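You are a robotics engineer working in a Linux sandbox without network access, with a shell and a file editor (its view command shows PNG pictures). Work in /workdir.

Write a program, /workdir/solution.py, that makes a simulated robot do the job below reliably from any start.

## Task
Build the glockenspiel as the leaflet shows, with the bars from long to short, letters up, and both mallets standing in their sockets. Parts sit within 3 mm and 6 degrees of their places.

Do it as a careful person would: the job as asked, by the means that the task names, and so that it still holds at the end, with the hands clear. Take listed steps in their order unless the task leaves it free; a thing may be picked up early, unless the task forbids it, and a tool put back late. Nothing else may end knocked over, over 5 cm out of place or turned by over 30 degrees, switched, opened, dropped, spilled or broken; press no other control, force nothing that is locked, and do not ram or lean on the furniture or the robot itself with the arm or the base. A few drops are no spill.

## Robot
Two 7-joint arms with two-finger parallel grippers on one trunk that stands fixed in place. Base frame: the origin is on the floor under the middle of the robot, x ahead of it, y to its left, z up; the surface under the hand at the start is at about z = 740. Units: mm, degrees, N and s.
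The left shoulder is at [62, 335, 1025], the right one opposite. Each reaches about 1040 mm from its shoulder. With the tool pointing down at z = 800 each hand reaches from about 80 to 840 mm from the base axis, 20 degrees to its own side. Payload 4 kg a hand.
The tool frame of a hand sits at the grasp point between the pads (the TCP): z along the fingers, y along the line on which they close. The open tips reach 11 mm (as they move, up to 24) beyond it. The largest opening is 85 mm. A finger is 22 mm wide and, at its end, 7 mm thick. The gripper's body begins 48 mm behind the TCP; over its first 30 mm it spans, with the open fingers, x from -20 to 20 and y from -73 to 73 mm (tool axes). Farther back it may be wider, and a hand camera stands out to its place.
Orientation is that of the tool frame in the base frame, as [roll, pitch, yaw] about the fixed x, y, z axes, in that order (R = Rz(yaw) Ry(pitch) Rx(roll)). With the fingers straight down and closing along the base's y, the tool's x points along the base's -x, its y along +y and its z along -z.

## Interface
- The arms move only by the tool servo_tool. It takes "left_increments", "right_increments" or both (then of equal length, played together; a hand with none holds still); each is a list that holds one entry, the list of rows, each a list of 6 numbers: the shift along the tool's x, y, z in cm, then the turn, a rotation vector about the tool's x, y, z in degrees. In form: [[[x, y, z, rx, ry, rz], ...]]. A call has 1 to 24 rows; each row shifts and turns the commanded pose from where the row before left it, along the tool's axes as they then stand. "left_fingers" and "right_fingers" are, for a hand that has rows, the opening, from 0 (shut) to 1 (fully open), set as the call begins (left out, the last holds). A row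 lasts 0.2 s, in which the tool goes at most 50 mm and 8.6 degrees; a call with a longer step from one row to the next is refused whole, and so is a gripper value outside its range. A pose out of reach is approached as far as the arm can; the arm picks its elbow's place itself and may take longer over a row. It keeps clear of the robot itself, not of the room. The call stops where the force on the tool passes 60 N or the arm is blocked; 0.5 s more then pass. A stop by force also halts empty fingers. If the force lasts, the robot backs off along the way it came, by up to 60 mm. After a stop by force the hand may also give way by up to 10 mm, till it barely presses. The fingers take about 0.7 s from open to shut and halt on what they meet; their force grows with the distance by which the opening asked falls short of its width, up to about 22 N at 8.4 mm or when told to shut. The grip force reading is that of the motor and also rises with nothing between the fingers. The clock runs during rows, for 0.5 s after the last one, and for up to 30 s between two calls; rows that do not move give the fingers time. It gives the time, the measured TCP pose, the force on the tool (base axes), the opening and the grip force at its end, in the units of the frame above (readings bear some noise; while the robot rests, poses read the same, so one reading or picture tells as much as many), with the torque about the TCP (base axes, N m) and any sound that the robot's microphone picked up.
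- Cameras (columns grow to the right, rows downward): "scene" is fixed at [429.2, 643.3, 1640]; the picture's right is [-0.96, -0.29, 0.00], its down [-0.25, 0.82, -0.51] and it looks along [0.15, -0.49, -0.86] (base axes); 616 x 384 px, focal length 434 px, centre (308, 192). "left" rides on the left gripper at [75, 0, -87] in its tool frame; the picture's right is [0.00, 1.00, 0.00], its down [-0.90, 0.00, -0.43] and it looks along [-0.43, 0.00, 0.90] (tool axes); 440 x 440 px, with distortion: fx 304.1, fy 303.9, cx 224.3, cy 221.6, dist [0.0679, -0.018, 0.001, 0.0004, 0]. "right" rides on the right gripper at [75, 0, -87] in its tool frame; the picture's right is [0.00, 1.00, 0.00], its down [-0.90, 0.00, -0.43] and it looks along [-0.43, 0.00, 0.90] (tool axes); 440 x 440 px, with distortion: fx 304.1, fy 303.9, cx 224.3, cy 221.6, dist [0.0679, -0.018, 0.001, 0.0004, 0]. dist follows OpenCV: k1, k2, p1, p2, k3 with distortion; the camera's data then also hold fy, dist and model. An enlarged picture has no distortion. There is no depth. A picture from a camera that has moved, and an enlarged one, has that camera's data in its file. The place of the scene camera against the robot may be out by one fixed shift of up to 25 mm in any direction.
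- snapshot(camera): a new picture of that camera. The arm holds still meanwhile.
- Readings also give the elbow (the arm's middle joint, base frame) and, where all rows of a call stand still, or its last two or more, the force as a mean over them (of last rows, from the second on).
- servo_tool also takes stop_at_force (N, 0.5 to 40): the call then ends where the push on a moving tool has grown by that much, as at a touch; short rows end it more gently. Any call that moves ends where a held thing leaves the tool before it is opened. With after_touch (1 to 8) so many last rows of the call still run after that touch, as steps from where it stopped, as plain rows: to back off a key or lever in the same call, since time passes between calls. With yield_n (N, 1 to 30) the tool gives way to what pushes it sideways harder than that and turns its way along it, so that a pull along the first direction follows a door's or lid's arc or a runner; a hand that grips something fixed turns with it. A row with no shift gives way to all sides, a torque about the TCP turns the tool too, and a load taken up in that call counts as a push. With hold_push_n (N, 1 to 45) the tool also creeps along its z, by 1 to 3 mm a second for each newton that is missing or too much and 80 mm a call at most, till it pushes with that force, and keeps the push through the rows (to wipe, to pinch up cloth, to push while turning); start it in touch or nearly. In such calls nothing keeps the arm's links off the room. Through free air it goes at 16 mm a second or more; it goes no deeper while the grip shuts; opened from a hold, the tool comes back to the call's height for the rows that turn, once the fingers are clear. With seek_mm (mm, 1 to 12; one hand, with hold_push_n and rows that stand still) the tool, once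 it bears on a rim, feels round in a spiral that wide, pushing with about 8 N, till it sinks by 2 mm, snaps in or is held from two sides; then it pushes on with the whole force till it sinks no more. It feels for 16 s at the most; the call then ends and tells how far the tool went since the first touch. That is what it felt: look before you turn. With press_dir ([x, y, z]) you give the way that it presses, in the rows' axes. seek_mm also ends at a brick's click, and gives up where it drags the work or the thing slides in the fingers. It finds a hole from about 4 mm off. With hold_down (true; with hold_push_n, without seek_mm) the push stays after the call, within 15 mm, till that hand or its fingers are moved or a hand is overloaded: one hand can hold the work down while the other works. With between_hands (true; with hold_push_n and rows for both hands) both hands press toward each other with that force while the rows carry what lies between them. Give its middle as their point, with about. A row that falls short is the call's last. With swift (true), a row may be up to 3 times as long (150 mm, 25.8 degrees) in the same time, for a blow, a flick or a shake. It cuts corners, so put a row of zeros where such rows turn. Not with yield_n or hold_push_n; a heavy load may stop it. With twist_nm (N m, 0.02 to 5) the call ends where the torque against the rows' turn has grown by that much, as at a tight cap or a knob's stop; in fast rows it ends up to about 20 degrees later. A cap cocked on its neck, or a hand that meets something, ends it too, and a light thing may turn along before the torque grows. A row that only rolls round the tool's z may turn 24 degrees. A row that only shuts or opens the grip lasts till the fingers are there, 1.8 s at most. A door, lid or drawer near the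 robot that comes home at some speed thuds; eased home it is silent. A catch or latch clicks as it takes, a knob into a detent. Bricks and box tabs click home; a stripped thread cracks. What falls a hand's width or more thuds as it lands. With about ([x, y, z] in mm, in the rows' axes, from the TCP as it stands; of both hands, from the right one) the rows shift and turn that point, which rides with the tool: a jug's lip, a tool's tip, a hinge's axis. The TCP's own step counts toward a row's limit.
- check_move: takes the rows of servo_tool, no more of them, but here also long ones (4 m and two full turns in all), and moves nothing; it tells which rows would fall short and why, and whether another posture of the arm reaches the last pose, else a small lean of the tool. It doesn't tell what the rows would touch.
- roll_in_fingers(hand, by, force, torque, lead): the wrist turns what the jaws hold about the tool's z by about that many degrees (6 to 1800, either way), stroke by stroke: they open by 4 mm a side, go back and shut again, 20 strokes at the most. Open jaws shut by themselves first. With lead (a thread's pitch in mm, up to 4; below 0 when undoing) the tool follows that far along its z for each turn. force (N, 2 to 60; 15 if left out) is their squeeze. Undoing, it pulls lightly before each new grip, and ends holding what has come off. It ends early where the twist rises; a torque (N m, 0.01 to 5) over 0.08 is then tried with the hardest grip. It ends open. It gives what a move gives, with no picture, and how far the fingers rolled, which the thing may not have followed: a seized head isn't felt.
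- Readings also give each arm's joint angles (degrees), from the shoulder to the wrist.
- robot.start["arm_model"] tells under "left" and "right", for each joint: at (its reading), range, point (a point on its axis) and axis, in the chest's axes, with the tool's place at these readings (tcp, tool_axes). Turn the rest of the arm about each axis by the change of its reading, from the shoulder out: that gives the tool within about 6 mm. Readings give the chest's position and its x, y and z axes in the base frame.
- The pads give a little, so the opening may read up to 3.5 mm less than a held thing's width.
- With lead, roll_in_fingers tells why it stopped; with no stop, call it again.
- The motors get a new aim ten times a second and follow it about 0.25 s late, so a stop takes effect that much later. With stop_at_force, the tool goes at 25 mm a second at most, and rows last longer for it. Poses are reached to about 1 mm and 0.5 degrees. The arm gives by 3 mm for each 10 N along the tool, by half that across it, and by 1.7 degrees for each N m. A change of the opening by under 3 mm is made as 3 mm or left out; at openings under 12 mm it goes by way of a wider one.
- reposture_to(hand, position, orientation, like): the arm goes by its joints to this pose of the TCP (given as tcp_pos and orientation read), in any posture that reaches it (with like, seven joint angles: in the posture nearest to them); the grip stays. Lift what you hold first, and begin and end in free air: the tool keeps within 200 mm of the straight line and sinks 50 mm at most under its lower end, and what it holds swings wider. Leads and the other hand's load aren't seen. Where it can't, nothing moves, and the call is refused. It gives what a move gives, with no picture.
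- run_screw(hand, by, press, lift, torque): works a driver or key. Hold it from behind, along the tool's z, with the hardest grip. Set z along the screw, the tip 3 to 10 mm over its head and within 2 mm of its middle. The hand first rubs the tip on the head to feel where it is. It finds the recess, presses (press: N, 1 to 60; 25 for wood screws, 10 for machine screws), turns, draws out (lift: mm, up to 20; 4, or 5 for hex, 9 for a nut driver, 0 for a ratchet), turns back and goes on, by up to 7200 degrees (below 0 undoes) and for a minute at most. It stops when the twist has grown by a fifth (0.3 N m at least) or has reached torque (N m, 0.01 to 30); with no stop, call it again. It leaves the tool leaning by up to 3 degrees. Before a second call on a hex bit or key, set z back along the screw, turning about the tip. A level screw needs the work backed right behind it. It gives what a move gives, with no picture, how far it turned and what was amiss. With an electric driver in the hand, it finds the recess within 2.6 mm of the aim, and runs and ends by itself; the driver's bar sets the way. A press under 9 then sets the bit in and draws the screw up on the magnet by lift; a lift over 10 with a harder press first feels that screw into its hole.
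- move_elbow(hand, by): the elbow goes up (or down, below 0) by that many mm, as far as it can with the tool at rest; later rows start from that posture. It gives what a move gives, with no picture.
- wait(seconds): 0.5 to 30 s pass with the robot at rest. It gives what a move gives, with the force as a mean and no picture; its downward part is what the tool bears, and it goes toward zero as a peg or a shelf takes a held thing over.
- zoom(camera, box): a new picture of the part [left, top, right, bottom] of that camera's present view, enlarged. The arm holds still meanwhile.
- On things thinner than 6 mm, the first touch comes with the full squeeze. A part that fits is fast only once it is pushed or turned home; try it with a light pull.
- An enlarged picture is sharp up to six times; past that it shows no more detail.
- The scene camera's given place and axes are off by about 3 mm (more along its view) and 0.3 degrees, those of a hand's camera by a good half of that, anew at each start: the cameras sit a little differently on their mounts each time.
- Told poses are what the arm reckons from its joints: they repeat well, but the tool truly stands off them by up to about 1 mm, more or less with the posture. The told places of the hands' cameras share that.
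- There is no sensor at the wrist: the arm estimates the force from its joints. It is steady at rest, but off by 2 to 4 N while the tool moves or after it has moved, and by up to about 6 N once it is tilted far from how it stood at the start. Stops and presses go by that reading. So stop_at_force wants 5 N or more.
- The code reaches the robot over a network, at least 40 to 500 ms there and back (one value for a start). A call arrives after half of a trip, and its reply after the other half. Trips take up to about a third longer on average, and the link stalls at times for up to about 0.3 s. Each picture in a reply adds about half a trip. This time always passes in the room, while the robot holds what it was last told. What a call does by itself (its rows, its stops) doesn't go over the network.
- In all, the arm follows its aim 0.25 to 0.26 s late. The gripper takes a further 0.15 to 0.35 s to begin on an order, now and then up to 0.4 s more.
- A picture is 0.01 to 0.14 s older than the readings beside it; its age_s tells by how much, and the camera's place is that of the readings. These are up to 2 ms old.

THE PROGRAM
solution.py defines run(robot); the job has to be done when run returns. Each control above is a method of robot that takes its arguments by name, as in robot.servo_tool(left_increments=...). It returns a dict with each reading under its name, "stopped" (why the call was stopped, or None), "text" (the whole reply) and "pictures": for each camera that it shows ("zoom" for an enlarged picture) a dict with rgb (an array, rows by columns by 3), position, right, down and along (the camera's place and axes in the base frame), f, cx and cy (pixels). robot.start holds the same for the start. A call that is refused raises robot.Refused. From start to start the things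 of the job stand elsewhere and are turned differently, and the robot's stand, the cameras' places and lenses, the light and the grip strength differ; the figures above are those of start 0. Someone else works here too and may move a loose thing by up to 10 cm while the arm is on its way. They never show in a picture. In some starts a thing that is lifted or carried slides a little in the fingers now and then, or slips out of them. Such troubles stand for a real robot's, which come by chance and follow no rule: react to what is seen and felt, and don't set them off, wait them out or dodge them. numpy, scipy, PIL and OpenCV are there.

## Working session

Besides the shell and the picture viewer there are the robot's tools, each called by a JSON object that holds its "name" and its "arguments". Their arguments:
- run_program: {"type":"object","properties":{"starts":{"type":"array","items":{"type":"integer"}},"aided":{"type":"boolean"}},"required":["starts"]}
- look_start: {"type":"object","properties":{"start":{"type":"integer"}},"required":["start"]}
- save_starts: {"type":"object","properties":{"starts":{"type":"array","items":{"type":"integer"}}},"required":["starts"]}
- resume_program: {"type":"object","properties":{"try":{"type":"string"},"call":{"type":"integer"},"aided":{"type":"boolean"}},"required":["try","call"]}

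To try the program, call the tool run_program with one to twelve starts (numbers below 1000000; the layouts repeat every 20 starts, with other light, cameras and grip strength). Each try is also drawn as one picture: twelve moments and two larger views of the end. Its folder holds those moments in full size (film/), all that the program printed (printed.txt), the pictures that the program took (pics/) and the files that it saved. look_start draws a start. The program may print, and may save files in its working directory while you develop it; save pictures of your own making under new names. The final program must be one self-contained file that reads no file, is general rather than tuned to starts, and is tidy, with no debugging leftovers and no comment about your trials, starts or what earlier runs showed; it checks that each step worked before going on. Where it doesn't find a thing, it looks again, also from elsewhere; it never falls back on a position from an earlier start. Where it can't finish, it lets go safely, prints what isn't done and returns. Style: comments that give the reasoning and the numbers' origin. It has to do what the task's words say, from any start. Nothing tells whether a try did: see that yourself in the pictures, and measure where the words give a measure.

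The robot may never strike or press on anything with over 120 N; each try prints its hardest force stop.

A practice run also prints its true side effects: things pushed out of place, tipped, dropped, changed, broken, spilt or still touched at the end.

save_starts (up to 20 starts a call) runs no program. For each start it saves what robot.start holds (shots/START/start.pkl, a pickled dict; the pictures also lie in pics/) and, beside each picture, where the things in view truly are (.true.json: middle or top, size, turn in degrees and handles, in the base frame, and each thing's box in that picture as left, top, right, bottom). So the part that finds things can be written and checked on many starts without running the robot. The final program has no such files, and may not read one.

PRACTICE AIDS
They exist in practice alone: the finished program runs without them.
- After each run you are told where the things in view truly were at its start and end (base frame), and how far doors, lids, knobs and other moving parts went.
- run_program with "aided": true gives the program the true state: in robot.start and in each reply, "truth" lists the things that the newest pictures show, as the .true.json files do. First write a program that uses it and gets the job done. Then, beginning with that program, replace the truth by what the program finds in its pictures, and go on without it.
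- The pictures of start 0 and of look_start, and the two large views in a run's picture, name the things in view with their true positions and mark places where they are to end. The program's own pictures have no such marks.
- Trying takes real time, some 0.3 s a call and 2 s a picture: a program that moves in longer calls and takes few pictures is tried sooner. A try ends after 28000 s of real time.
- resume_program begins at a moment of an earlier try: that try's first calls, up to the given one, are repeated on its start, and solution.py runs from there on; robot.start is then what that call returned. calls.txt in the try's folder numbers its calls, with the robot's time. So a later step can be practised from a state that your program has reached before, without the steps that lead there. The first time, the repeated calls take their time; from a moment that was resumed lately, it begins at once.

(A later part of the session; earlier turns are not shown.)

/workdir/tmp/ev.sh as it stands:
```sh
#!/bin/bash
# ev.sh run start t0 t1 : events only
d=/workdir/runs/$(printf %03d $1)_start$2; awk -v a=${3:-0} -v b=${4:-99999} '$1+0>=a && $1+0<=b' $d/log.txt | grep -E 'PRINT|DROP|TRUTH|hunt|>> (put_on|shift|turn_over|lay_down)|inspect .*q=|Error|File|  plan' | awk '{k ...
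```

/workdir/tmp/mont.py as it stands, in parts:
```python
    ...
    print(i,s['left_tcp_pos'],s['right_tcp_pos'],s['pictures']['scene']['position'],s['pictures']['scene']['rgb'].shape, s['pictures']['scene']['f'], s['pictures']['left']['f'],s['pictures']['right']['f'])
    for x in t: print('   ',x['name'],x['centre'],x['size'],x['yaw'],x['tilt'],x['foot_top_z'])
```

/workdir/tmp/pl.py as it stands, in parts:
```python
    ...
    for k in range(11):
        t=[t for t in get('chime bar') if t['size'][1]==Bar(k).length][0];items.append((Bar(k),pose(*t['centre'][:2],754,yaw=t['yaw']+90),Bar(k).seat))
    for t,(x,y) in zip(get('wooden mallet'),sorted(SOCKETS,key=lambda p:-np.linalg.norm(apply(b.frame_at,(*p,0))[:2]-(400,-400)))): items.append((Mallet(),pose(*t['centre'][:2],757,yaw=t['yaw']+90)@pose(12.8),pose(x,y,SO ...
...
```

View /workdir/tmp/a.png

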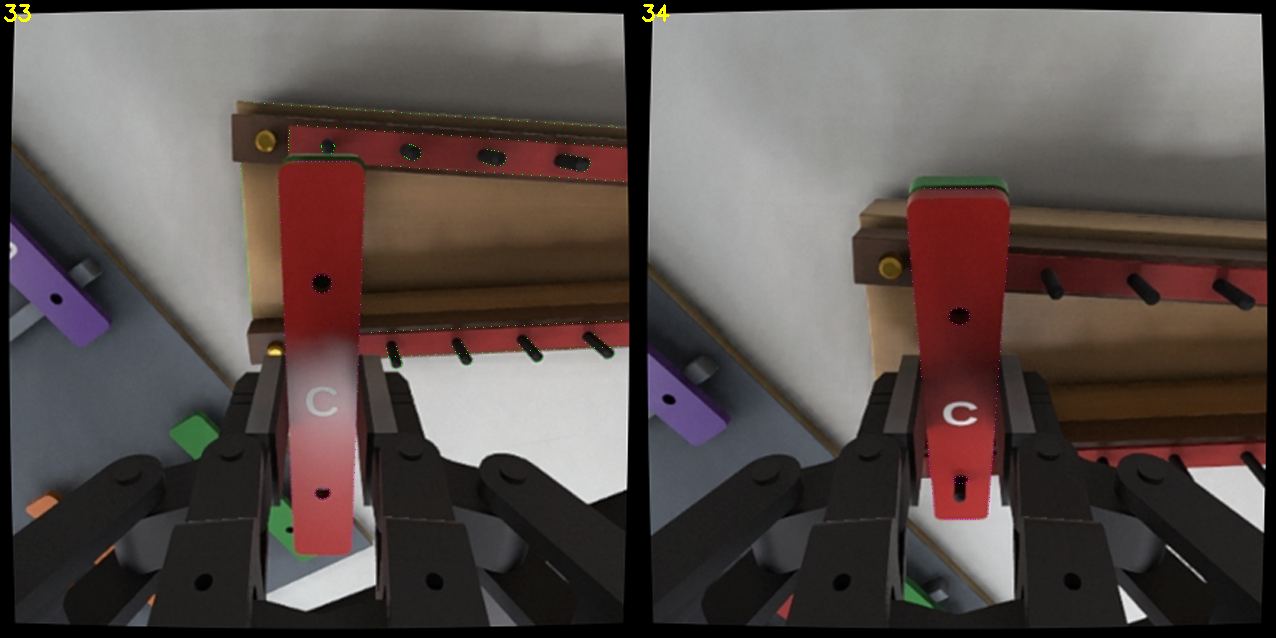

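```bash
cd /workdir && tmp/ev.sh 20 18 0 3000 175 | grep -v -e ' plan ' | awk '/no longer lies/{n++} !(n>=2 && n<12)' | sed 's/ chime bar//; s/\[20.0, [0-9.]*, 4.0\]//; s/\[306.0, 14.0, 29.0\]//; s/foot_top_z/z/; s/[{}\x27]//g' | awk '!($2=="hunt" && NF<9)' | cut -c1-135 | head -150
```

```text
 33 >> put_on pin rail 
 66 fit 3 inspect pin rail q=0.91 [434.9 -269.4 754.5|-0.0 -0.0 175.9]
 77 DROP 21 25 [495.5 -65.8 874.2|0.0 0.1 177.1]
 80 PRINT the pin rail slipped out of the fingers
 90 hunt [6, 7] pin rail 0.86 [495.4 -66.0 778.3|0.0 0.0 177.4] 0.55 [616.4 -71.5 783.5|0.0 0.0 177.5] 0.86 [495.6 -65.8 780.0|0.0 0.0 
 90 TRUTH pin rail [493.0, -66.0, 795.0]  yaw: -3.0, tilt: 4, z: [770.0, 820.0]
 90 TRUTH pin rail [458.0, -355.0, 768.0]  yaw: -3.0, tilt: 0, z: [754.0, 783.0]
 90 >> shift pin rail 
 116 fit 8 inspect pin rail q=0.91 [492.7 -66.1 779.8|-1.2 3.7 177.4]
 125 >> lay_down right 
 140 hunt [9, 10] pin rail 0.87 [433.7 -269.4 753.2|0.0 0.0 175.9] 0.79 [458.8 -355.3 752.4|0.0 0.0 176.4] 0.52 [578.9 -279.5 749.3|0.0
 140 hunt [9, 10] fallen pin rail 0.32 [458.0 -356.4 746.2|0.0 0.0 175.7] 0.33 [457.8 -355.9 749.8|0.0 0.0 -3.1]
 140 TRUTH pin rail [433.0, -269.0, 768.0]  yaw: -4.0, tilt: 0, z: [754.0, 783.0]
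 140 TRUTH pin rail [458.0, -355.0, 768.0]  yaw: -3.0, tilt: 0, z: [754.0, 783.0]
 168 fit 11 inspect pin rail q=0.91 [433.6 -269.5 753.6|0.0 -0.0 175.9]
 201 >> put_on pin rail 
 235 fit 16 inspect pin rail q=0.88 [458.8 -355.2 753.8|-0.0 -0.0 176.6]
 246 DROP 16 33 [481.3 -189.9 856.9|-0.1 0.2 -179.8]
 248 PRINT the pin rail slipped out of the fingers
 259 hunt [19, 20] pin rail 0.83 [453.5 -64.9 768.9|0.0 0.0 177.1] 0.91 [481.5 -191.0 739.4|0.0 0.0 0.3] 0.83 [453.3 -65.3 769.0|0.0 0.
 259 TRUTH pin rail [453.0, -67.0, 784.0]  yaw: -3.0, tilt: 0, z: [770.0, 799.0]
 259 TRUTH pin rail [481.0, -191.0, 754.0]  yaw: 0.0, tilt: 0, z: [740.0, 769.0]
 259 >> shift pin rail 
 290 fit 21 inspect pin rail q=0.93 [481.0 -189.1 740.7|-0.8 0.1 0.2]
 298 >> lay_down right 
 317 hunt [22, 23] pin rail 0.89 [460.1 -354.1 753.0|0.0 0.0 176.4] 0.66 [533.5 -358.7 752.7|0.0 0.0 176.4] 0.93 [460.3 -353.5 755.6|0.
 317 TRUTH pin rail [453.0, -67.0, 784.0]  yaw: -3.0, tilt: 0, z: [770.0, 799.0]
 317 TRUTH pin rail [459.0, -354.0, 768.0]  yaw: 176.0, tilt: 0, z: [754.0, 783.0]
 339 fit 24 inspect pin rail q=0.88 [460.0 -354.1 754.4|-0.0 -0.0 176.3]
 374 >> put_on 130 mm red bar 
 391 fit 29 inspect 130 mm red bar q=0.98 [530.8 271.9 753.7|-0.0 -0.0 2.5]
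 402 DROP 16 29 [556.8 108.2 835.3|-0.0 -0.0 -51.6]
 404 PRINT the 130 mm red bar slipped out of the fingers
 416 hunt [32, 33] 130 mm red bar 1.00 [558.9 114.9 736.8|0.0 0.0 165.1] 0.58 [368.8 215.0 755.8|10.8 -17.7 -5.9]
 416 TRUTH long red [557.0, 114.0, 742.0]  yaw: 75.0, tilt: 180, z: [740.0, 744.0]
 416 >> shift 130 mm red bar 
 423 fit 34 inspect 130 mm red bar q=0.99 [558.9 113.5 739.0|-0.8 -0.5 165.2]
 432 >> lay_down left 
 445 hunt [35, 36] 130 mm red bar 0.84 [526.2 272.6 752.4|0.0 0.0 2.3] 0.67 [370.9 216.0 758.7|-0.8 -20.4 1.1] 0.88 [526.1 272.6 752.2|
 445 TRUTH long red [524.0, 271.0, 756.0]  yaw: 93.0, tilt: 180, z: [754.0, 758.0]
 453 fit 37 inspect 130 mm red bar q=0.98 [526.1 271.6 754.2|-0.0 -0.0 2.8]
 453 >> turn_over 130 mm red bar 
 454 fit 38 inspect 130 mm red bar q=0.91 [525.9 271.9 754.0|-0.0 -0.0 2.8]
 523 >> put_on 125 mm orange bar 
 542 fit 44 inspect 125 mm orange bar q=0.95 [365.5 265.6 754.9|-0.0 -0.0 2.4]
 553 DROP 10 33 [426.3 175.6 835.8|-0.1 0.1 -28.5]
 556 PRINT the 125 mm orange bar slipped out of the fingers
 567 hunt [47, 48] 125 mm orange bar 0.89 [452.3 206.5 741.1|0.0 0.0 104.5] 0.48 [541.6 324.1 751.5|12.7 11.9 9.6] 1.00 [452.0 206.4 74
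 567 TRUTH long orange [451.0, 206.0, 748.0]  yaw: -165.0, tilt: 0, z: [746.0, 750.0]
 567 >> shift 125 mm orange bar 
 576 fit 49 inspect 125 mm orange bar q=0.98 [449.5 204.9 746.5|-0.6 -0.4 -75.1]
 586 >> lay_down right 
 601 hunt [50, 51] 125 mm orange bar 0.70 [366.4 268.3 747.9|0.0 0.0 1.4] 0.70 [366.4 268.3 748.0|0.0 0.0 1.4] 0.70 [366.4 268.2 748.2|
 601 TRUTH long orange [366.0, 267.0, 756.0]  yaw: -88.0, tilt: 0, z: [754.0, 758.0]
 608 fit 52 inspect 125 mm orange bar q=0.95 [366.3 266.2 754.2|-0.0 -0.0 2.3]
 634 DROP flip
 634 >> turn_over 120 mm yellow bar 
 645 fit 57 inspect 120 mm yellow bar q=0.93 [385.6 -246.5 753.6|0.0 -0.0 -6.7]
 675 PRINT the right arm fell short of a pose: out of reach
 675 >> lay_down left 
 690 >> put_on 120 mm yellow bar 
 696 fit 60 inspect 120 mm yellow bar q=0.95 [384.2 -246.7 753.7|-0.0 -0.0 -6.7]
 720 >> put_on 115 mm green bar 
 729 fit 65 inspect 115 mm green bar q=1.00 [375.0 166.7 753.6|-0.0 -0.0 2.8]
 740 DROP 17 22 [478.6 22.0 835.4|-0.1 0.3 -72.9]
 743 PRINT the 115 mm green bar slipped out of the fingers
 754 hunt [68, 69] 115 mm green bar 0.97 [477.9 24.9 769.4|19.7 29.8 108.9]
 754 TRUTH long green [478.0, 26.0, 774.0]  yaw: -175.0, tilt: 39, z: [740.0, 807.0]
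 754 >> shift 115 mm green bar 
 763 fit 70 inspect 115 mm green bar q=1.00 [476.8 24.4 771.2|-23.1 -29.0 -70.9]
 769 PRINT the fingers missed the 115 mm green bar
 824 hunt [84, 85] 115 mm green bar 0.62 [522.0 227.3 772.1|-0.1 27.2 1.2]
 824 TRUTH long green [475.0, 33.0, 776.0]  yaw: 93.0, tilt: 97, z: [740.0, 812.0]
 824 >> shift 115 mm green bar 
 834 fit 86 inspect 115 mm green bar q=0.43 [527.2 225.2 770.0|0.2 27.9 1.1]
 834 PRINT the 115 mm green bar no longer lies where it was seen
 852 hunt [90, 91] 115 mm green bar 0.52 [527.4 232.3 786.1|-13.4 -48.8 15.9]
 876 hunt [96, 97] 115 mm green bar 0.61 [522.4 227.0 770.4|-1.1 26.7 1.2]
 876 TRUTH long green [475.0, 33.0, 776.0]  yaw: 93.0, tilt: 97, z: [740.0, 812.0]
 876 >> shift 115 mm green bar 
 884 fit 98 inspect 115 mm green bar q=0.33 [519.7 224.7 773.3|-0.4 26.9 1.3]
 1545 PRINT the 115 mm green bar no longer lies where it was seen
 1549 PRINT FAILED 115 mm green bar
 1549 >> put_on 110 mm teal bar 
 1557 fit 256 inspect 110 mm teal bar q=0.93 [526.9 374.4 754.8|-0.0 -0.0 3.0]
 1567 DROP 12 39 [510.4 247.4 833.2|0.2 0.4 -27.9]
 1570 PRINT the 110 mm teal bar slipped out of the fingers
 1588 hunt [261, 262] 110 mm teal bar 0.99 [506.9 252.3 751.9|4.0 8.4 154.1] 0.99 [506.9 252.3 752.0|3.7 8.5 154.1]
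 1588 TRUTH teal [508.0, 251.0, 758.0]  yaw: -116.0, tilt: 10, z: [746.0, 769.0]
 1588 >> shift 110 mm teal bar 
 1598 fit 263 inspect 110 mm teal bar q=0.39 [523.5 252.7 758.6|-4.5 -3.8 -19.0]
 1598 PRINT the 110 mm teal bar no longer lies where it was seen
 1614 hunt [267, 268] 110 mm teal bar 1.00 [461.9 276.0 750.3|0.0 0.0 161.4] 1.00 [461.9 276.0 750.3|0.0 0.0 161.4]
 1614 TRUTH teal [463.0, 274.0, 753.0]  yaw: -109.0, tilt: 5, z: [746.0, 760.0]
 1614 >> shift 110 mm teal bar 
 1623 fit 269 inspect 110 mm teal bar q=0.93 [465.0 273.3 751.0|0.3 -5.1 -18.8]
 1632 >> lay_down left 
 1646 hunt [270, 271] 110 mm teal bar 1.00 [524.3 378.8 751.1|0.0 0.0 3.0] 1.00 [524.3 378.8 751.4|0.0 0.0 3.0]
 1646 TRUTH teal [522.0, 378.0, 756.0]  yaw: -87.0, tilt: 0, z: [754.0, 758.0]
 1652 fit 272 inspect 110 mm teal bar q=0.98 [524.2 377.9 753.5|0.0 -0.0 3.2]
 1682 >> put_on 105 mm blue bar 
 1690 fit 279 inspect 105 mm blue bar q=1.00 [363.1 366.4 754.0|0.0 -0.0 2.9]
 1701 DROP 20 39 [412.9 164.8 834.0|0.1 0.5 -46.7]
 1704 PRINT the 105 mm blue bar slipped out of the fingers
 1715 hunt [282, 283] 105 mm blue bar 0.88 [415.6 165.8 751.6|0.0 0.0 135.8] 0.86 [415.7 165.8 751.8|0.0 0.0 135.8] 0.86 [415.7 165.8 7
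 1715 TRUTH blue [414.0, 164.0, 754.0]  yaw: -134.0, tilt: 9, z: [744.0, 764.0]
 1722 fit 284 inspect 105 mm blue bar q=0.91 [415.7 163.0 752.9|-1.5 8.0 -44.5]
 1730 PRINT the fingers missed the 105 mm blue bar
 1741 hunt [286, 287] 105 mm blue bar 0.69 [423.5 172.6 748.3|0.0 0.0 130.8] 0.68 [423.5 172.7 748.5|0.0 0.0 130.8] 0.69 [423.5 172.6 7
 1741 TRUTH blue [422.0, 171.0, 753.0]  yaw: -141.0, tilt: 8, z: [744.0, 763.0]
 1741 >> shift 105 mm blue bar 
 1749 fit 288 inspect 105 mm blue bar q=0.91 [423.8 170.0 752.2|1.0 7.0 -50.4]
 1758 >> lay_down left 
 1773 hunt [289, 290] 105 mm blue bar 0.90 [363.9 367.3 753.7|0.0 0.0 3.7] 0.89 [363.8 367.3 753.6|0.0 0.0 3.8]
 1773 TRUTH blue [361.0, 368.0, 756.0]  yaw: -86.0, tilt: 0, z: [754.0, 758.0]
 1780 fit 291 inspect 105 mm blue bar q=0.98 [363.2 368.2 754.3|0.0 -0.0 3.7]
 1804 >> put_on 100 mm purple bar 
 1810 fit 296 inspect 100 mm purple bar q=0.95 [536.9 174.9 753.9|-0.0 -0.0 2.8]
 1820 DROP 0 22 [532.5 166.2 834.4|0.1 0.4 -1.3]
 1823 PRINT the 100 mm purple bar slipped out of the fingers
 1834 hunt [299, 300] 100 mm purple bar 1.00 [532.2 167.7 752.7|0.0 0.0 -0.7] 1.00 [532.2 167.7 752.9|0.0 0.0 -0.8] 1.00 [532.2 167.6 7
 1834 TRUTH purple [530.0, 166.0, 756.0]  yaw: -90.0, tilt: 0, z: [754.0, 758.0]
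 1842 fit 301 inspect 100 mm purple bar q=0.82 [532.4 166.7 755.0|-0.4 -1.0 -0.3]
 1866 DROP flip
 1866 >> turn_over 95 mm red bar 
 1877 fit 306 inspect 95 mm red bar q=1.00 [373.0 218.5 754.2|-0.0 -0.0 7.7]
 1920 >> lay_down left 
 1933 >> put_on 95 mm red bar 
 1979 fit 309 inspect 95 mm red bar q=0.14 [572.7 -85.5 753.8|-0.0 0.0 91.3]
 1979 PRINT the 95 mm red bar no longer lies where it was seen
 1988 hunt [311, 312] 95 mm red bar 0.32 [576.6 -21.0 786.8|0.0 0.0 90.9] 0.32 [576.9 -52.6 785.9|0.0 0.0 90.9]
 1998 hunt [313, 314] 95 mm red bar 0.39 [575.9 -55.8 786.1|0.0 0.0 90.7] 0.39 [575.5 -24.7 786.0|0.0 0.0 90.8] 0.35 [369.4 -68.9 786.7
 2007 hunt [315, 316] 95 mm red bar 0.32 [577.2 -21.0 786.3|0.0 0.0 90.9] 0.32 [577.6 -52.0 786.3|0.0 0.0 90.9]
 2015 hunt [317, 318] 95 mm red bar 0.32 [577.0 -52.6 787.0|0.0 0.0 91.0] 0.32 [576.7 -20.8 785.3|0.0 0.0 90.7]
 2044 hunt [323, 324] 95 mm red bar 0.98 [370.3 220.3 750.9|0.0 0.0 7.3] 0.43 [370.1 -9.3 806.1|-2.0 -9.5 5.9] 0.99 [370.4 220.2 751.1|
 2044 TRUTH short red [370.0, 219.0, 756.0]  yaw: 98.0, tilt: 180, z: [754.0, 758.0]
 2051 fit 325 inspect 95 mm red bar q=1.00 [370.9 219.7 754.6|-0.2 -0.3 7.8]
 2051 >> turn_over 95 mm red bar 
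 2053 fit 326 inspect 95 mm red bar q=0.91 [370.8 219.9 755.2|-0.1 -0.9 7.9]
 2115 >> put_on 90 mm orange bar 
 2127 fit 332 inspect 90 mm orange bar q=0.86 [533.0 327.2 754.2|0.0 -0.0 1.7]
 2137 DROP 3 38 [516.5 292.0 834.6|0.2 0.6 -7.9]
 2139 PRINT the 90 mm orange bar slipped out of the fingers
 2153 hunt [335, 336] 90 mm orange bar 0.62 [514.9 293.0 749.6|0.0 0.0 172.4] 0.61 [515.7 292.9 753.0|0.0 0.0 172.8]
 2153 TRUTH short orange [514.0, 292.0, 756.0]  yaw: -97.0, tilt: 0, z: [754.0, 758.0]
 2160 fit 337 inspect 90 mm orange bar q=0.82 [516.7 291.7 755.9|0.3 -1.7 -7.4]
 2184 >> put_on 85 mm yellow bar 
 2197 fit 342 inspect 85 mm yellow bar q=0.89 [369.2 322.4 754.6|0.0 -0.0 1.7]
 2208 DROP 11 34 [363.1 206.4 834.0|-0.3 0.4 -30.6]
 2210 PRINT the 85 mm yellow bar slipped out of the fingers
```

```bash
cd /workdir && ls && wc -l src/*.py && cat build.sh && cat src/1_parts.py
```

```text
__pycache__
build.sh
pics
runs
shots
solution.py
src
start0
tmp
  313 src/1_parts.py
  295 src/2_vision.py
  192 src/3_arm.py
  661 src/4_build.py
  124 src/debug.py
 1585 total
#!/bin/bash
# build.sh [dev [run start call]]
cd /workdir; cat src/[1-9]_*.py > solution.py
[ "$1" = dev ] && cat src/debug.py >> solution.py
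[ -n "$2" ] && echo "RESUME = ('/workdir/runs/$(printf %03d $2)_start$3', $4)" >> solution.py
python3 -m py_compile solution.py
"""Builds the glockenspiel in the leaflet's order: two pin rails, eleven bars, two mallets.

Every fit has about half a millimetre of play, less than the error of the cameras' mounts.  So
the hand that holds a part also looks at it and at its place in one picture: the errors are the
same for both and drop out of the short move that is left.

Units are mm, degrees and N.  A pose is a 4 x 4 matrix.  A part's x runs along its length, its y
across it, where the fingers close, and its z up.
"""
from itertools import product

import cv2
import numpy as np
from scipy.spatial.transform import Rotation

TABLE = 740.0           # height of the table, from the robot's description
MAT, RIBS = 6.0, 14.0   # tops of the mats and of the ribs that the parts lie on, over the table

# The kit's sizes, measured in enlarged pictures taken from several sides.
PITCH = 24.5                                    # from pin to pin
WALL_TOP, DOWEL_TOP, DOWEL_X = 30.5, 47.0, 141.6
SOCKETS, SOCKET_TOP, SOCKET_DEPTH = ((85.15, 77.5), (129.85, 77.5)), 38.0, 31.0
RAIL_TOP, FELT_TOP, PIN_TOP = 12.0, 13.9, 29.0  # over the rail's underside
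BAR_WIDTH, BAR_THICK = 20.0, 4.0
NODE = 0.276                                    # a bar's holes lie this share of its length off its middle
HEAD_AT, HEAD_RADIUS, SHAFT_RADIUS = 165.0, 9.4, 3.0    # from the mallet's tip
SPREAD = NODE * 5 / PITCH                       # slope of a rail: each bar is 5 mm shorter than the last
RAIL_Y = NODE * 105                             # half the rails' distance under the middle bar

# Hue (degrees), its tolerance, and the ranges of saturation and brightness, once the table is white.
COLOURS = {
    'red': (1, 9, (.42, 1.1), (.1, 9)), 'orange': (26, 8, (.64, 1.1), (.2, 9)),
    'yellow': (49, 9, (.55, 1.1), (.2, 9)), 'green': (125, 22, (.33, 1.1), (.12, 9)),
    'teal': (184, 15, (.42, 1.1), (.12, 9)), 'blue': (222, 13, (.42, 1.1), (.12, 9)),
    'purple': (267, 20, (.33, 1.1), (.12, 9)), 'pale': (36, 14, (.13, .5), (.3, 9)),
    'brown': (15, 16, (.14, .75), (.08, .52)), 'dark': (0, 999, (-1, 2), (-1, .24)),
    'vivid': (0, 999, (.27, 1.1), (.1, 9)),
}
# Mixes of red, green and blue that fall off outwards at an edge; all zero stands for any change.
WARM, DARK, LIGHT, ANY = (.7, 0, -.7), (-.58, -.58, -.58), (.58, .58, .58), (0, 0, 0)


# ---------------------------------------------------------------- poses

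def pose(x=0.0, y=0.0, z=0.0, yaw=0.0, pitch=0.0, roll=0.0):
    out = np.eye(4)
    out[:3, :3] = Rotation.from_euler('xyz', [roll, pitch, yaw], degrees=True).as_matrix()
    out[:3, 3] = x, y, z
    return out


def nudge(step):
    """The pose of a shift and a rotation vector, given as six numbers."""
    out = pose(*step[:3])
    out[:3, :3] = Rotation.from_rotvec(step[3:], degrees=True).as_matrix()
    return out


def offset(a, b):
    """The six numbers that nudge pose a onto pose b, in a's axes."""
    d = np.linalg.inv(a) @ b
    return np.r_[d[:3, 3], Rotation.from_matrix(d[:3, :3]).as_rotvec(degrees=True)]


def apply(at, points):
    return np.asarray(points, float) @ at[:3, :3].T + at[:3, 3]


def raised(at, height):
    return pose(z=height) @ at


def heading(at):
    """Where x points on the table.  Taken from y, which stays level however far a hand leans."""
    level = np.cross(at[:3, 1], [0, 0, 1 if at[2, 2] > 0 else -1])
    return np.degrees(np.arctan2(level[1], level[0]))


def levelled(at, flat=False):
    """The pose without its roll, and if `flat` without its slope too."""
    slope = 0 if flat else np.degrees(np.arcsin(-at[2, 0]))
    return pose(*at[:3, 3], np.degrees(np.arctan2(at[1, 0], at[0, 0])), slope)


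def aslant(at):
    """Whether a part slopes or rolls by twice as much as two wide views can tell."""
    return (np.abs(at[2, :2]) > np.sin(np.radians((6, 15)))).any()


def wrap(angle):
    return (angle + 180) % 360 - 180


def unit(v):
    v = np.asarray(v, float)
    return v / (np.linalg.norm(v, axis=-1, keepdims=True) + 1e-12)


# ---------------------------------------------------------------- shapes of the parts
# An outline is an array with a row per point: place, tangent, outward direction, colour mix.

def box(x, y, z, at=np.eye(4)):
    """A solid from its three spans, as (pose of its middle, half sizes)."""
    spans = np.array([x, y, z], float)
    return at @ pose(*spans.mean(1)), np.abs(spans[:, 1] - spans[:, 0]) / 2


def line(a, b, outward, mix, gap=3.0):
    a, b = np.array(a, float), np.array(b, float)
    n = max(2, int(np.linalg.norm(b - a) / gap))
    points = a + (b - a) * ((np.arange(n) + .5) / n)[:, None]
    return np.hstack([points, np.tile(np.r_[unit(b - a), outward, mix], (n, 1))])


def arc(centre, radius, mix, n, start=(1, 0, 0), normal=(0, 0, 1), span=360):
    """Part of a circle, reaching equally far to both sides of the direction `start`."""
    u = unit(start)
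    v = np.cross(unit(normal), u)
    a = np.radians(span * ((np.arange(n) + .5) / n - .5))[:, None]
    radial = np.cos(a) * u + np.sin(a) * v
    return np.hstack([np.array(centre) + radius * radial, np.cos(a) * v - np.sin(a) * u, radial, np.tile(mix, (n, 1))])


def rod(a, b, radius, eye, mix, gap=3.0):
    """The two flanks of a cylinder as the eye sees them."""
    a, b = np.array(a, float), np.array(b, float)
    side = unit(np.cross(b - a, eye - a))
    return np.vstack([line(a + s * radius * side, b + s * radius * side, s * side, mix, gap) for s in (1, -1)])


def slab(half_x, half_y, low, high, eye, mix, corner=1.0):
    """Rim of a plate.  Where the eye sees a side face, that face's lower edge is the rim."""
    rows = []
    for s in (1, -1):
        z = low if s * eye[1] > half_y else high
        rows.append(line((corner - half_x, s * half_y, z), (half_x - corner, s * half_y, z), (0, s, 0), mix))
        z = low if s * eye[0] > half_x else high
        rows.append(line((s * half_x, corner - half_y, z), (s * half_x, half_y - corner, z), (s, 0, 0), mix, 1.0))
    return np.vstack(rows)


def moved(outline, at):
    turn = at[:3, :3].T
    return np.hstack([apply(at, outline[:, :3]), outline[:, 3:6] @ turn, outline[:, 6:9] @ turn, outline[:, 9:]])


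def tint(colour):
    """The mix that measures how much of this colour a pixel has, whatever its grey."""
    rgb = cv2.cvtColor(np.float32([[[COLOURS[colour][0], 1, 1]]]), cv2.COLOR_HSV2RGB)[0, 0]
    return unit(rgb - rgb.mean())


class Shape:
    """solids: boxes that hide what is behind them.  patches: (colour, boxes), as seen from above.
    rests: heights of the origin when it lies on ribs, table or mat.  slope: its pitch on the table.
    flips, depth: the headings of a hand that takes it, and how far its tips go under the origin.
    landing: its pose as it is let go, in the axes of the pose that it then settles in."""
    solids = patches = holes = ()
    pinned, flips, slope, landing = False, (0, 180), 0.0, np.eye(4)

    def outline(self, eye):
        raise NotImplementedError

    def outline_at(self, at, eye, fitted=False):
        """Once a part is fitted, pins fill its holes and hide their rims."""
        rims = [] if fitted else [arc((x, 0, self.hole_top), self.hole_radius, self.hole_mix, 12) for x, _, _ in self.holes]
        return moved(np.vstack([self.outline(apply(np.linalg.inv(at), eye)), *rims]), at)

    @property
    def ends(self):
        reach = [middle[0, 3] + s * half[0] for middle, half in self.solids for s in (1, -1)]
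        return np.array([(min(reach), 0, 0), (max(reach), 0, 0)])

    def solids_at(self, at):
        return [(at @ middle, half) for middle, half in self.solids]


class Bar(Shape):
    """Origin in the middle of the underside; x towards the top of the letter."""
    width, depth, turns, rests = BAR_WIDTH, 4.5, np.arange(0, 180, 3), (RIBS, 0, MAT)

    def __init__(self, index):
        self.index, self.length = index, 130 - 5 * index
        self.colour = ('red', 'orange', 'yellow', 'green', 'teal', 'blue', 'purple')[index % 7]
        self.letter = 'CDEFGAB'[index % 7]
        self.name = f'{self.length} mm {self.colour} bar'
        self.holes = np.array([(s * NODE * self.length, 0, 0) for s in (1, -1)])
        self.hole_top, self.hole_radius, self.hole_mix = BAR_THICK, 2.45, -tint(self.colour)
        self.solids = [box((-self.length / 2, self.length / 2), (-10, 10), (0, BAR_THICK))]
        self.patches = [(self.colour, self.solids)]
        # Its place on the frame, with the letter upright for a player who has the long bars on the left.
        self.seat = pose((index - 5) * PITCH, 0, WALL_TOP + FELT_TOP, yaw=90)

    def outline(self, eye):
        return slab(self.length / 2, BAR_WIDTH / 2, .3, BAR_THICK - .3, eye, tint(self.colour), corner=3)


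class Rail(Shape):
    """Origin in the middle of the underside.  The two rails are alike, and so are their ends."""
    name, width, turns, rests = 'pin rail', 13.8, np.arange(0, 180, 1.5), (RIBS, 0, MAT)
    depth = -2          # the tips have to stay over the wall that the rail comes to lie on
    pins, pinned = np.arange(-5, 6) * PITCH * np.hypot(1, SPREAD), True
    holes = np.array([(s * DOWEL_X * np.hypot(1, SPREAD), 0, 0) for s in (1, -1)])
    hole_top, hole_radius, hole_mix = RAIL_TOP, 3.25, DARK
    solids = [box((-152.5, 152.5), (-6.9, 6.9), (0, RAIL_TOP))]
    patches = [('red', [box((-134.8, 134.8), (-5, 5), (RAIL_TOP, FELT_TOP))])]
    seats = [pose(0, s * RAIL_Y, WALL_TOP, yaw=-s * np.degrees(np.arctan(SPREAD))) for s in (1, -1)]

    def outline(self, eye):
        rows = [slab(134.8, 5, RAIL_TOP, FELT_TOP, eye, tint('red'))]
        for x in self.pins:
            away = np.array([x - eye[0], -eye[1], 0]) + 1e-6
            rows.append(arc((x, 0, PIN_TOP - 1.3), 1.9, DARK, 5, away, span=150))    # under the tip's chamfer
            rows.append(rod((x, 0, FELT_TOP), (x, 0, PIN_TOP - 2), 1.9, eye, DARK))
        return np.vstack(rows)


class RailByPin(Rail):
    """A rail that is taken by its middle pin, which is free whatever lies beside the rail."""
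    width, flips, depth = 3.8, (90, 270), -FELT_TOP - 2


class FallenRail(Shape):
    """A rail on its side, with the pins along y.  Origin under the middle of its wooden body."""
    width = 3.8         # it is taken by its middle pin
    name, turns, rests, pinned = 'fallen pin rail', np.arange(0, 360, 1.5), (RIBS, 0, MAT), True
    rail = pose(0, -RAIL_TOP / 2, Rail.width / 2, roll=-90)     # the upright rail's axes
    solids = Rail().solids_at(rail)
    # Set on the edge of its base, 20 degrees short of upright (it would tip over at 43), it rights itself.
    landing = pose(0, Rail.width / 2, roll=-20) @ pose(0, -Rail.width / 2) @ np.linalg.inv(rail)
    patches = [('brown', solids), ('dark', [box((x - 2, x + 2), (9, 23), (5, 9)) for x in Rail.pins])]

    def outline(self, eye):
        body = slab(152.5, RAIL_TOP / 2, .3, Rail.width - .3, eye, WARM)
        body[np.abs(body[:, 6]) > .5, 9:] = ANY     # the ends are often grey with glare
        rows = [body[body[:, 7] < .5]]      # the felt blurs the pins' side
        root, tip, z = FELT_TOP - RAIL_TOP / 2, PIN_TOP - RAIL_TOP / 2, Rail.width / 2
        for x in Rail.pins:
            rows += [rod((x, root + 2, z), (x, tip - 2, z), 1.9, eye, DARK), line((x - 1, tip, z), (x + 1, tip, z), (0, 1, 0), DARK)]
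        return np.vstack(rows)


class Mallet(Shape):
    """Origin on the shaft, at the grip; x towards the head."""
    name, width, depth, turns = 'mallet', 2 * SHAFT_RADIUS, 9.5, np.arange(0, 360, 2)
    rests, slope = (RIBS + SHAFT_RADIUS, 6.9, MAT + 6.9), -2.2      # off the ribs, the head props the shaft up
    tip, head = np.array([-100.0, 0, 0]), np.array([HEAD_AT - 100, 0, 0])    # held near its balance point
    # The solids are inscribed in shaft and head, or they would hide the mallet's own outline.
    solids = [box((tip[0] + 4, head[0]), (-2, 2), (-2, 2)), box((head[0] - 5.4, head[0] + 5.4), (-5.4, 5.4), (-5.4, 5.4))]
    patches = [('pale', [box((tip[0], head[0] - 10), (-3, 3), (-1, 1))]),
               ('red', [box((head[0] - 8, head[0] + 8), (-8, 8), (-1, 1))])]

    def outline(self, eye):
        sight = self.head - eye
        ball = arc(self.head, HEAD_RADIUS, tint('red'), 36, np.cross(sight, (0, 1, 0)), sight)
        end = self.tip + (.7, 0, 0)                 # the tip is rounded off
        far_side = np.cross((1, 0, 0), np.cross(eye - end, (1, 0, 0))) * np.sign(end[0] - eye[0])
        cap = arc(end, SHAFT_RADIUS - .2, ANY, 12, far_side, (1, 0, 0), span=110)
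        cap[:, 6:9] = (-1, 0, 0)
        return np.vstack([ball, cap, rod(self.tip + (2, 0, 0), self.head - (12, 0, 0), SHAFT_RADIUS, eye, ANY)])


class Foot(Shape):
    """The lower end of an upright mallet, as far as it shows.  Origin on its axis, at the top of the socket."""
    name = "mallet's foot"

    def outline(self, eye):
        return np.vstack([arc((0, 0, .6), SHAFT_RADIUS - .1, LIGHT, 16, eye * (1, 1, 0), span=150),
                          rod((0, 0, 1), (0, 0, 12), SHAFT_RADIUS, eye, LIGHT, 1.0)])


class Frame(Shape):
    """The frame and what has been put on it.  Origin on the table, under the middle bar; x towards
    the short bars, y towards the sockets."""
    name, turns, rests = 'frame', np.arange(0, 360, 3), (0,)

    def __init__(self):
        self.fitted = []        # (part, its pose on the frame)

    @property
    def solids(self):
        walls = [box((-152, 152), (-6.5 * s, 10.2 * s), (-WALL_TOP, -.5), seat) for s, seat in zip((1, -1), Rail.seats)]
        return walls + self.posts + [solid for part, at in self.fitted for solid in part.solids_at(at)]

    @property
    def posts(self):
        return [box((x - 7, x + 7), (y - 7, y + 7), (SOCKET_TOP - 18, SOCKET_TOP - 1)) for x, y in SOCKETS]

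    @property
    def patches(self):
        trough_and_plate = [box((-152, 152), (-28, 28), (0, 5)), box((74, 142), (28, 92), (0, 5))]
        return [('vivid', self.solids + trough_and_plate)]

    def outline(self, eye):
        rows = []
        for s, bare in ((1, len(self.fitted) < 1), (-1, len(self.fitted) < 2)):
            for end, out, mix in ((152.7, 1, WARM), (133, -1, LIGHT)):
                y = RAIL_Y - SPREAD * s * end - 8
                rows.append(line((s * end, -y, WALL_TOP - .2), (s * end, y, WALL_TOP - .2), (s * out, 0, 0), mix, 1.5))
            # The sockets' plate blurs a wall's outer edge, and a rail covers its inner one.
            for ends, y, out, mix in (((-151, 70 if s > 0 else 151), 10.7, 1, WARM), ((-131, 131), -7, -1, LIGHT))[:1 + bare]:
                a, b = ((x, s * (RAIL_Y - SPREAD * x + y), WALL_TOP - .2) for x in ends)
                rows.append(line(a, b, (0, s * out, 0), mix))
        for x, y in SOCKETS:
            away = np.array([x - eye[0], y - eye[1], 0])
            rows.append(arc((x, y, SOCKET_TOP), 10.3, DARK, 18, away, span=190))
            if not any(np.allclose(at[:2, 3], (x, y)) for _, at in self.fitted):
                rows.append(arc((x, y, SOCKET_TOP - .5), 3.7, DARK, 12))
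        # Bars and mallets have play, which would blur a close measurement.
        kinds = (Rail, Bar) if eye[2] > 300 else Rail
        return np.vstack(rows + [part.outline_at(at, eye, fitted=True) for part, at in self.fitted if isinstance(part, kinds)])
```

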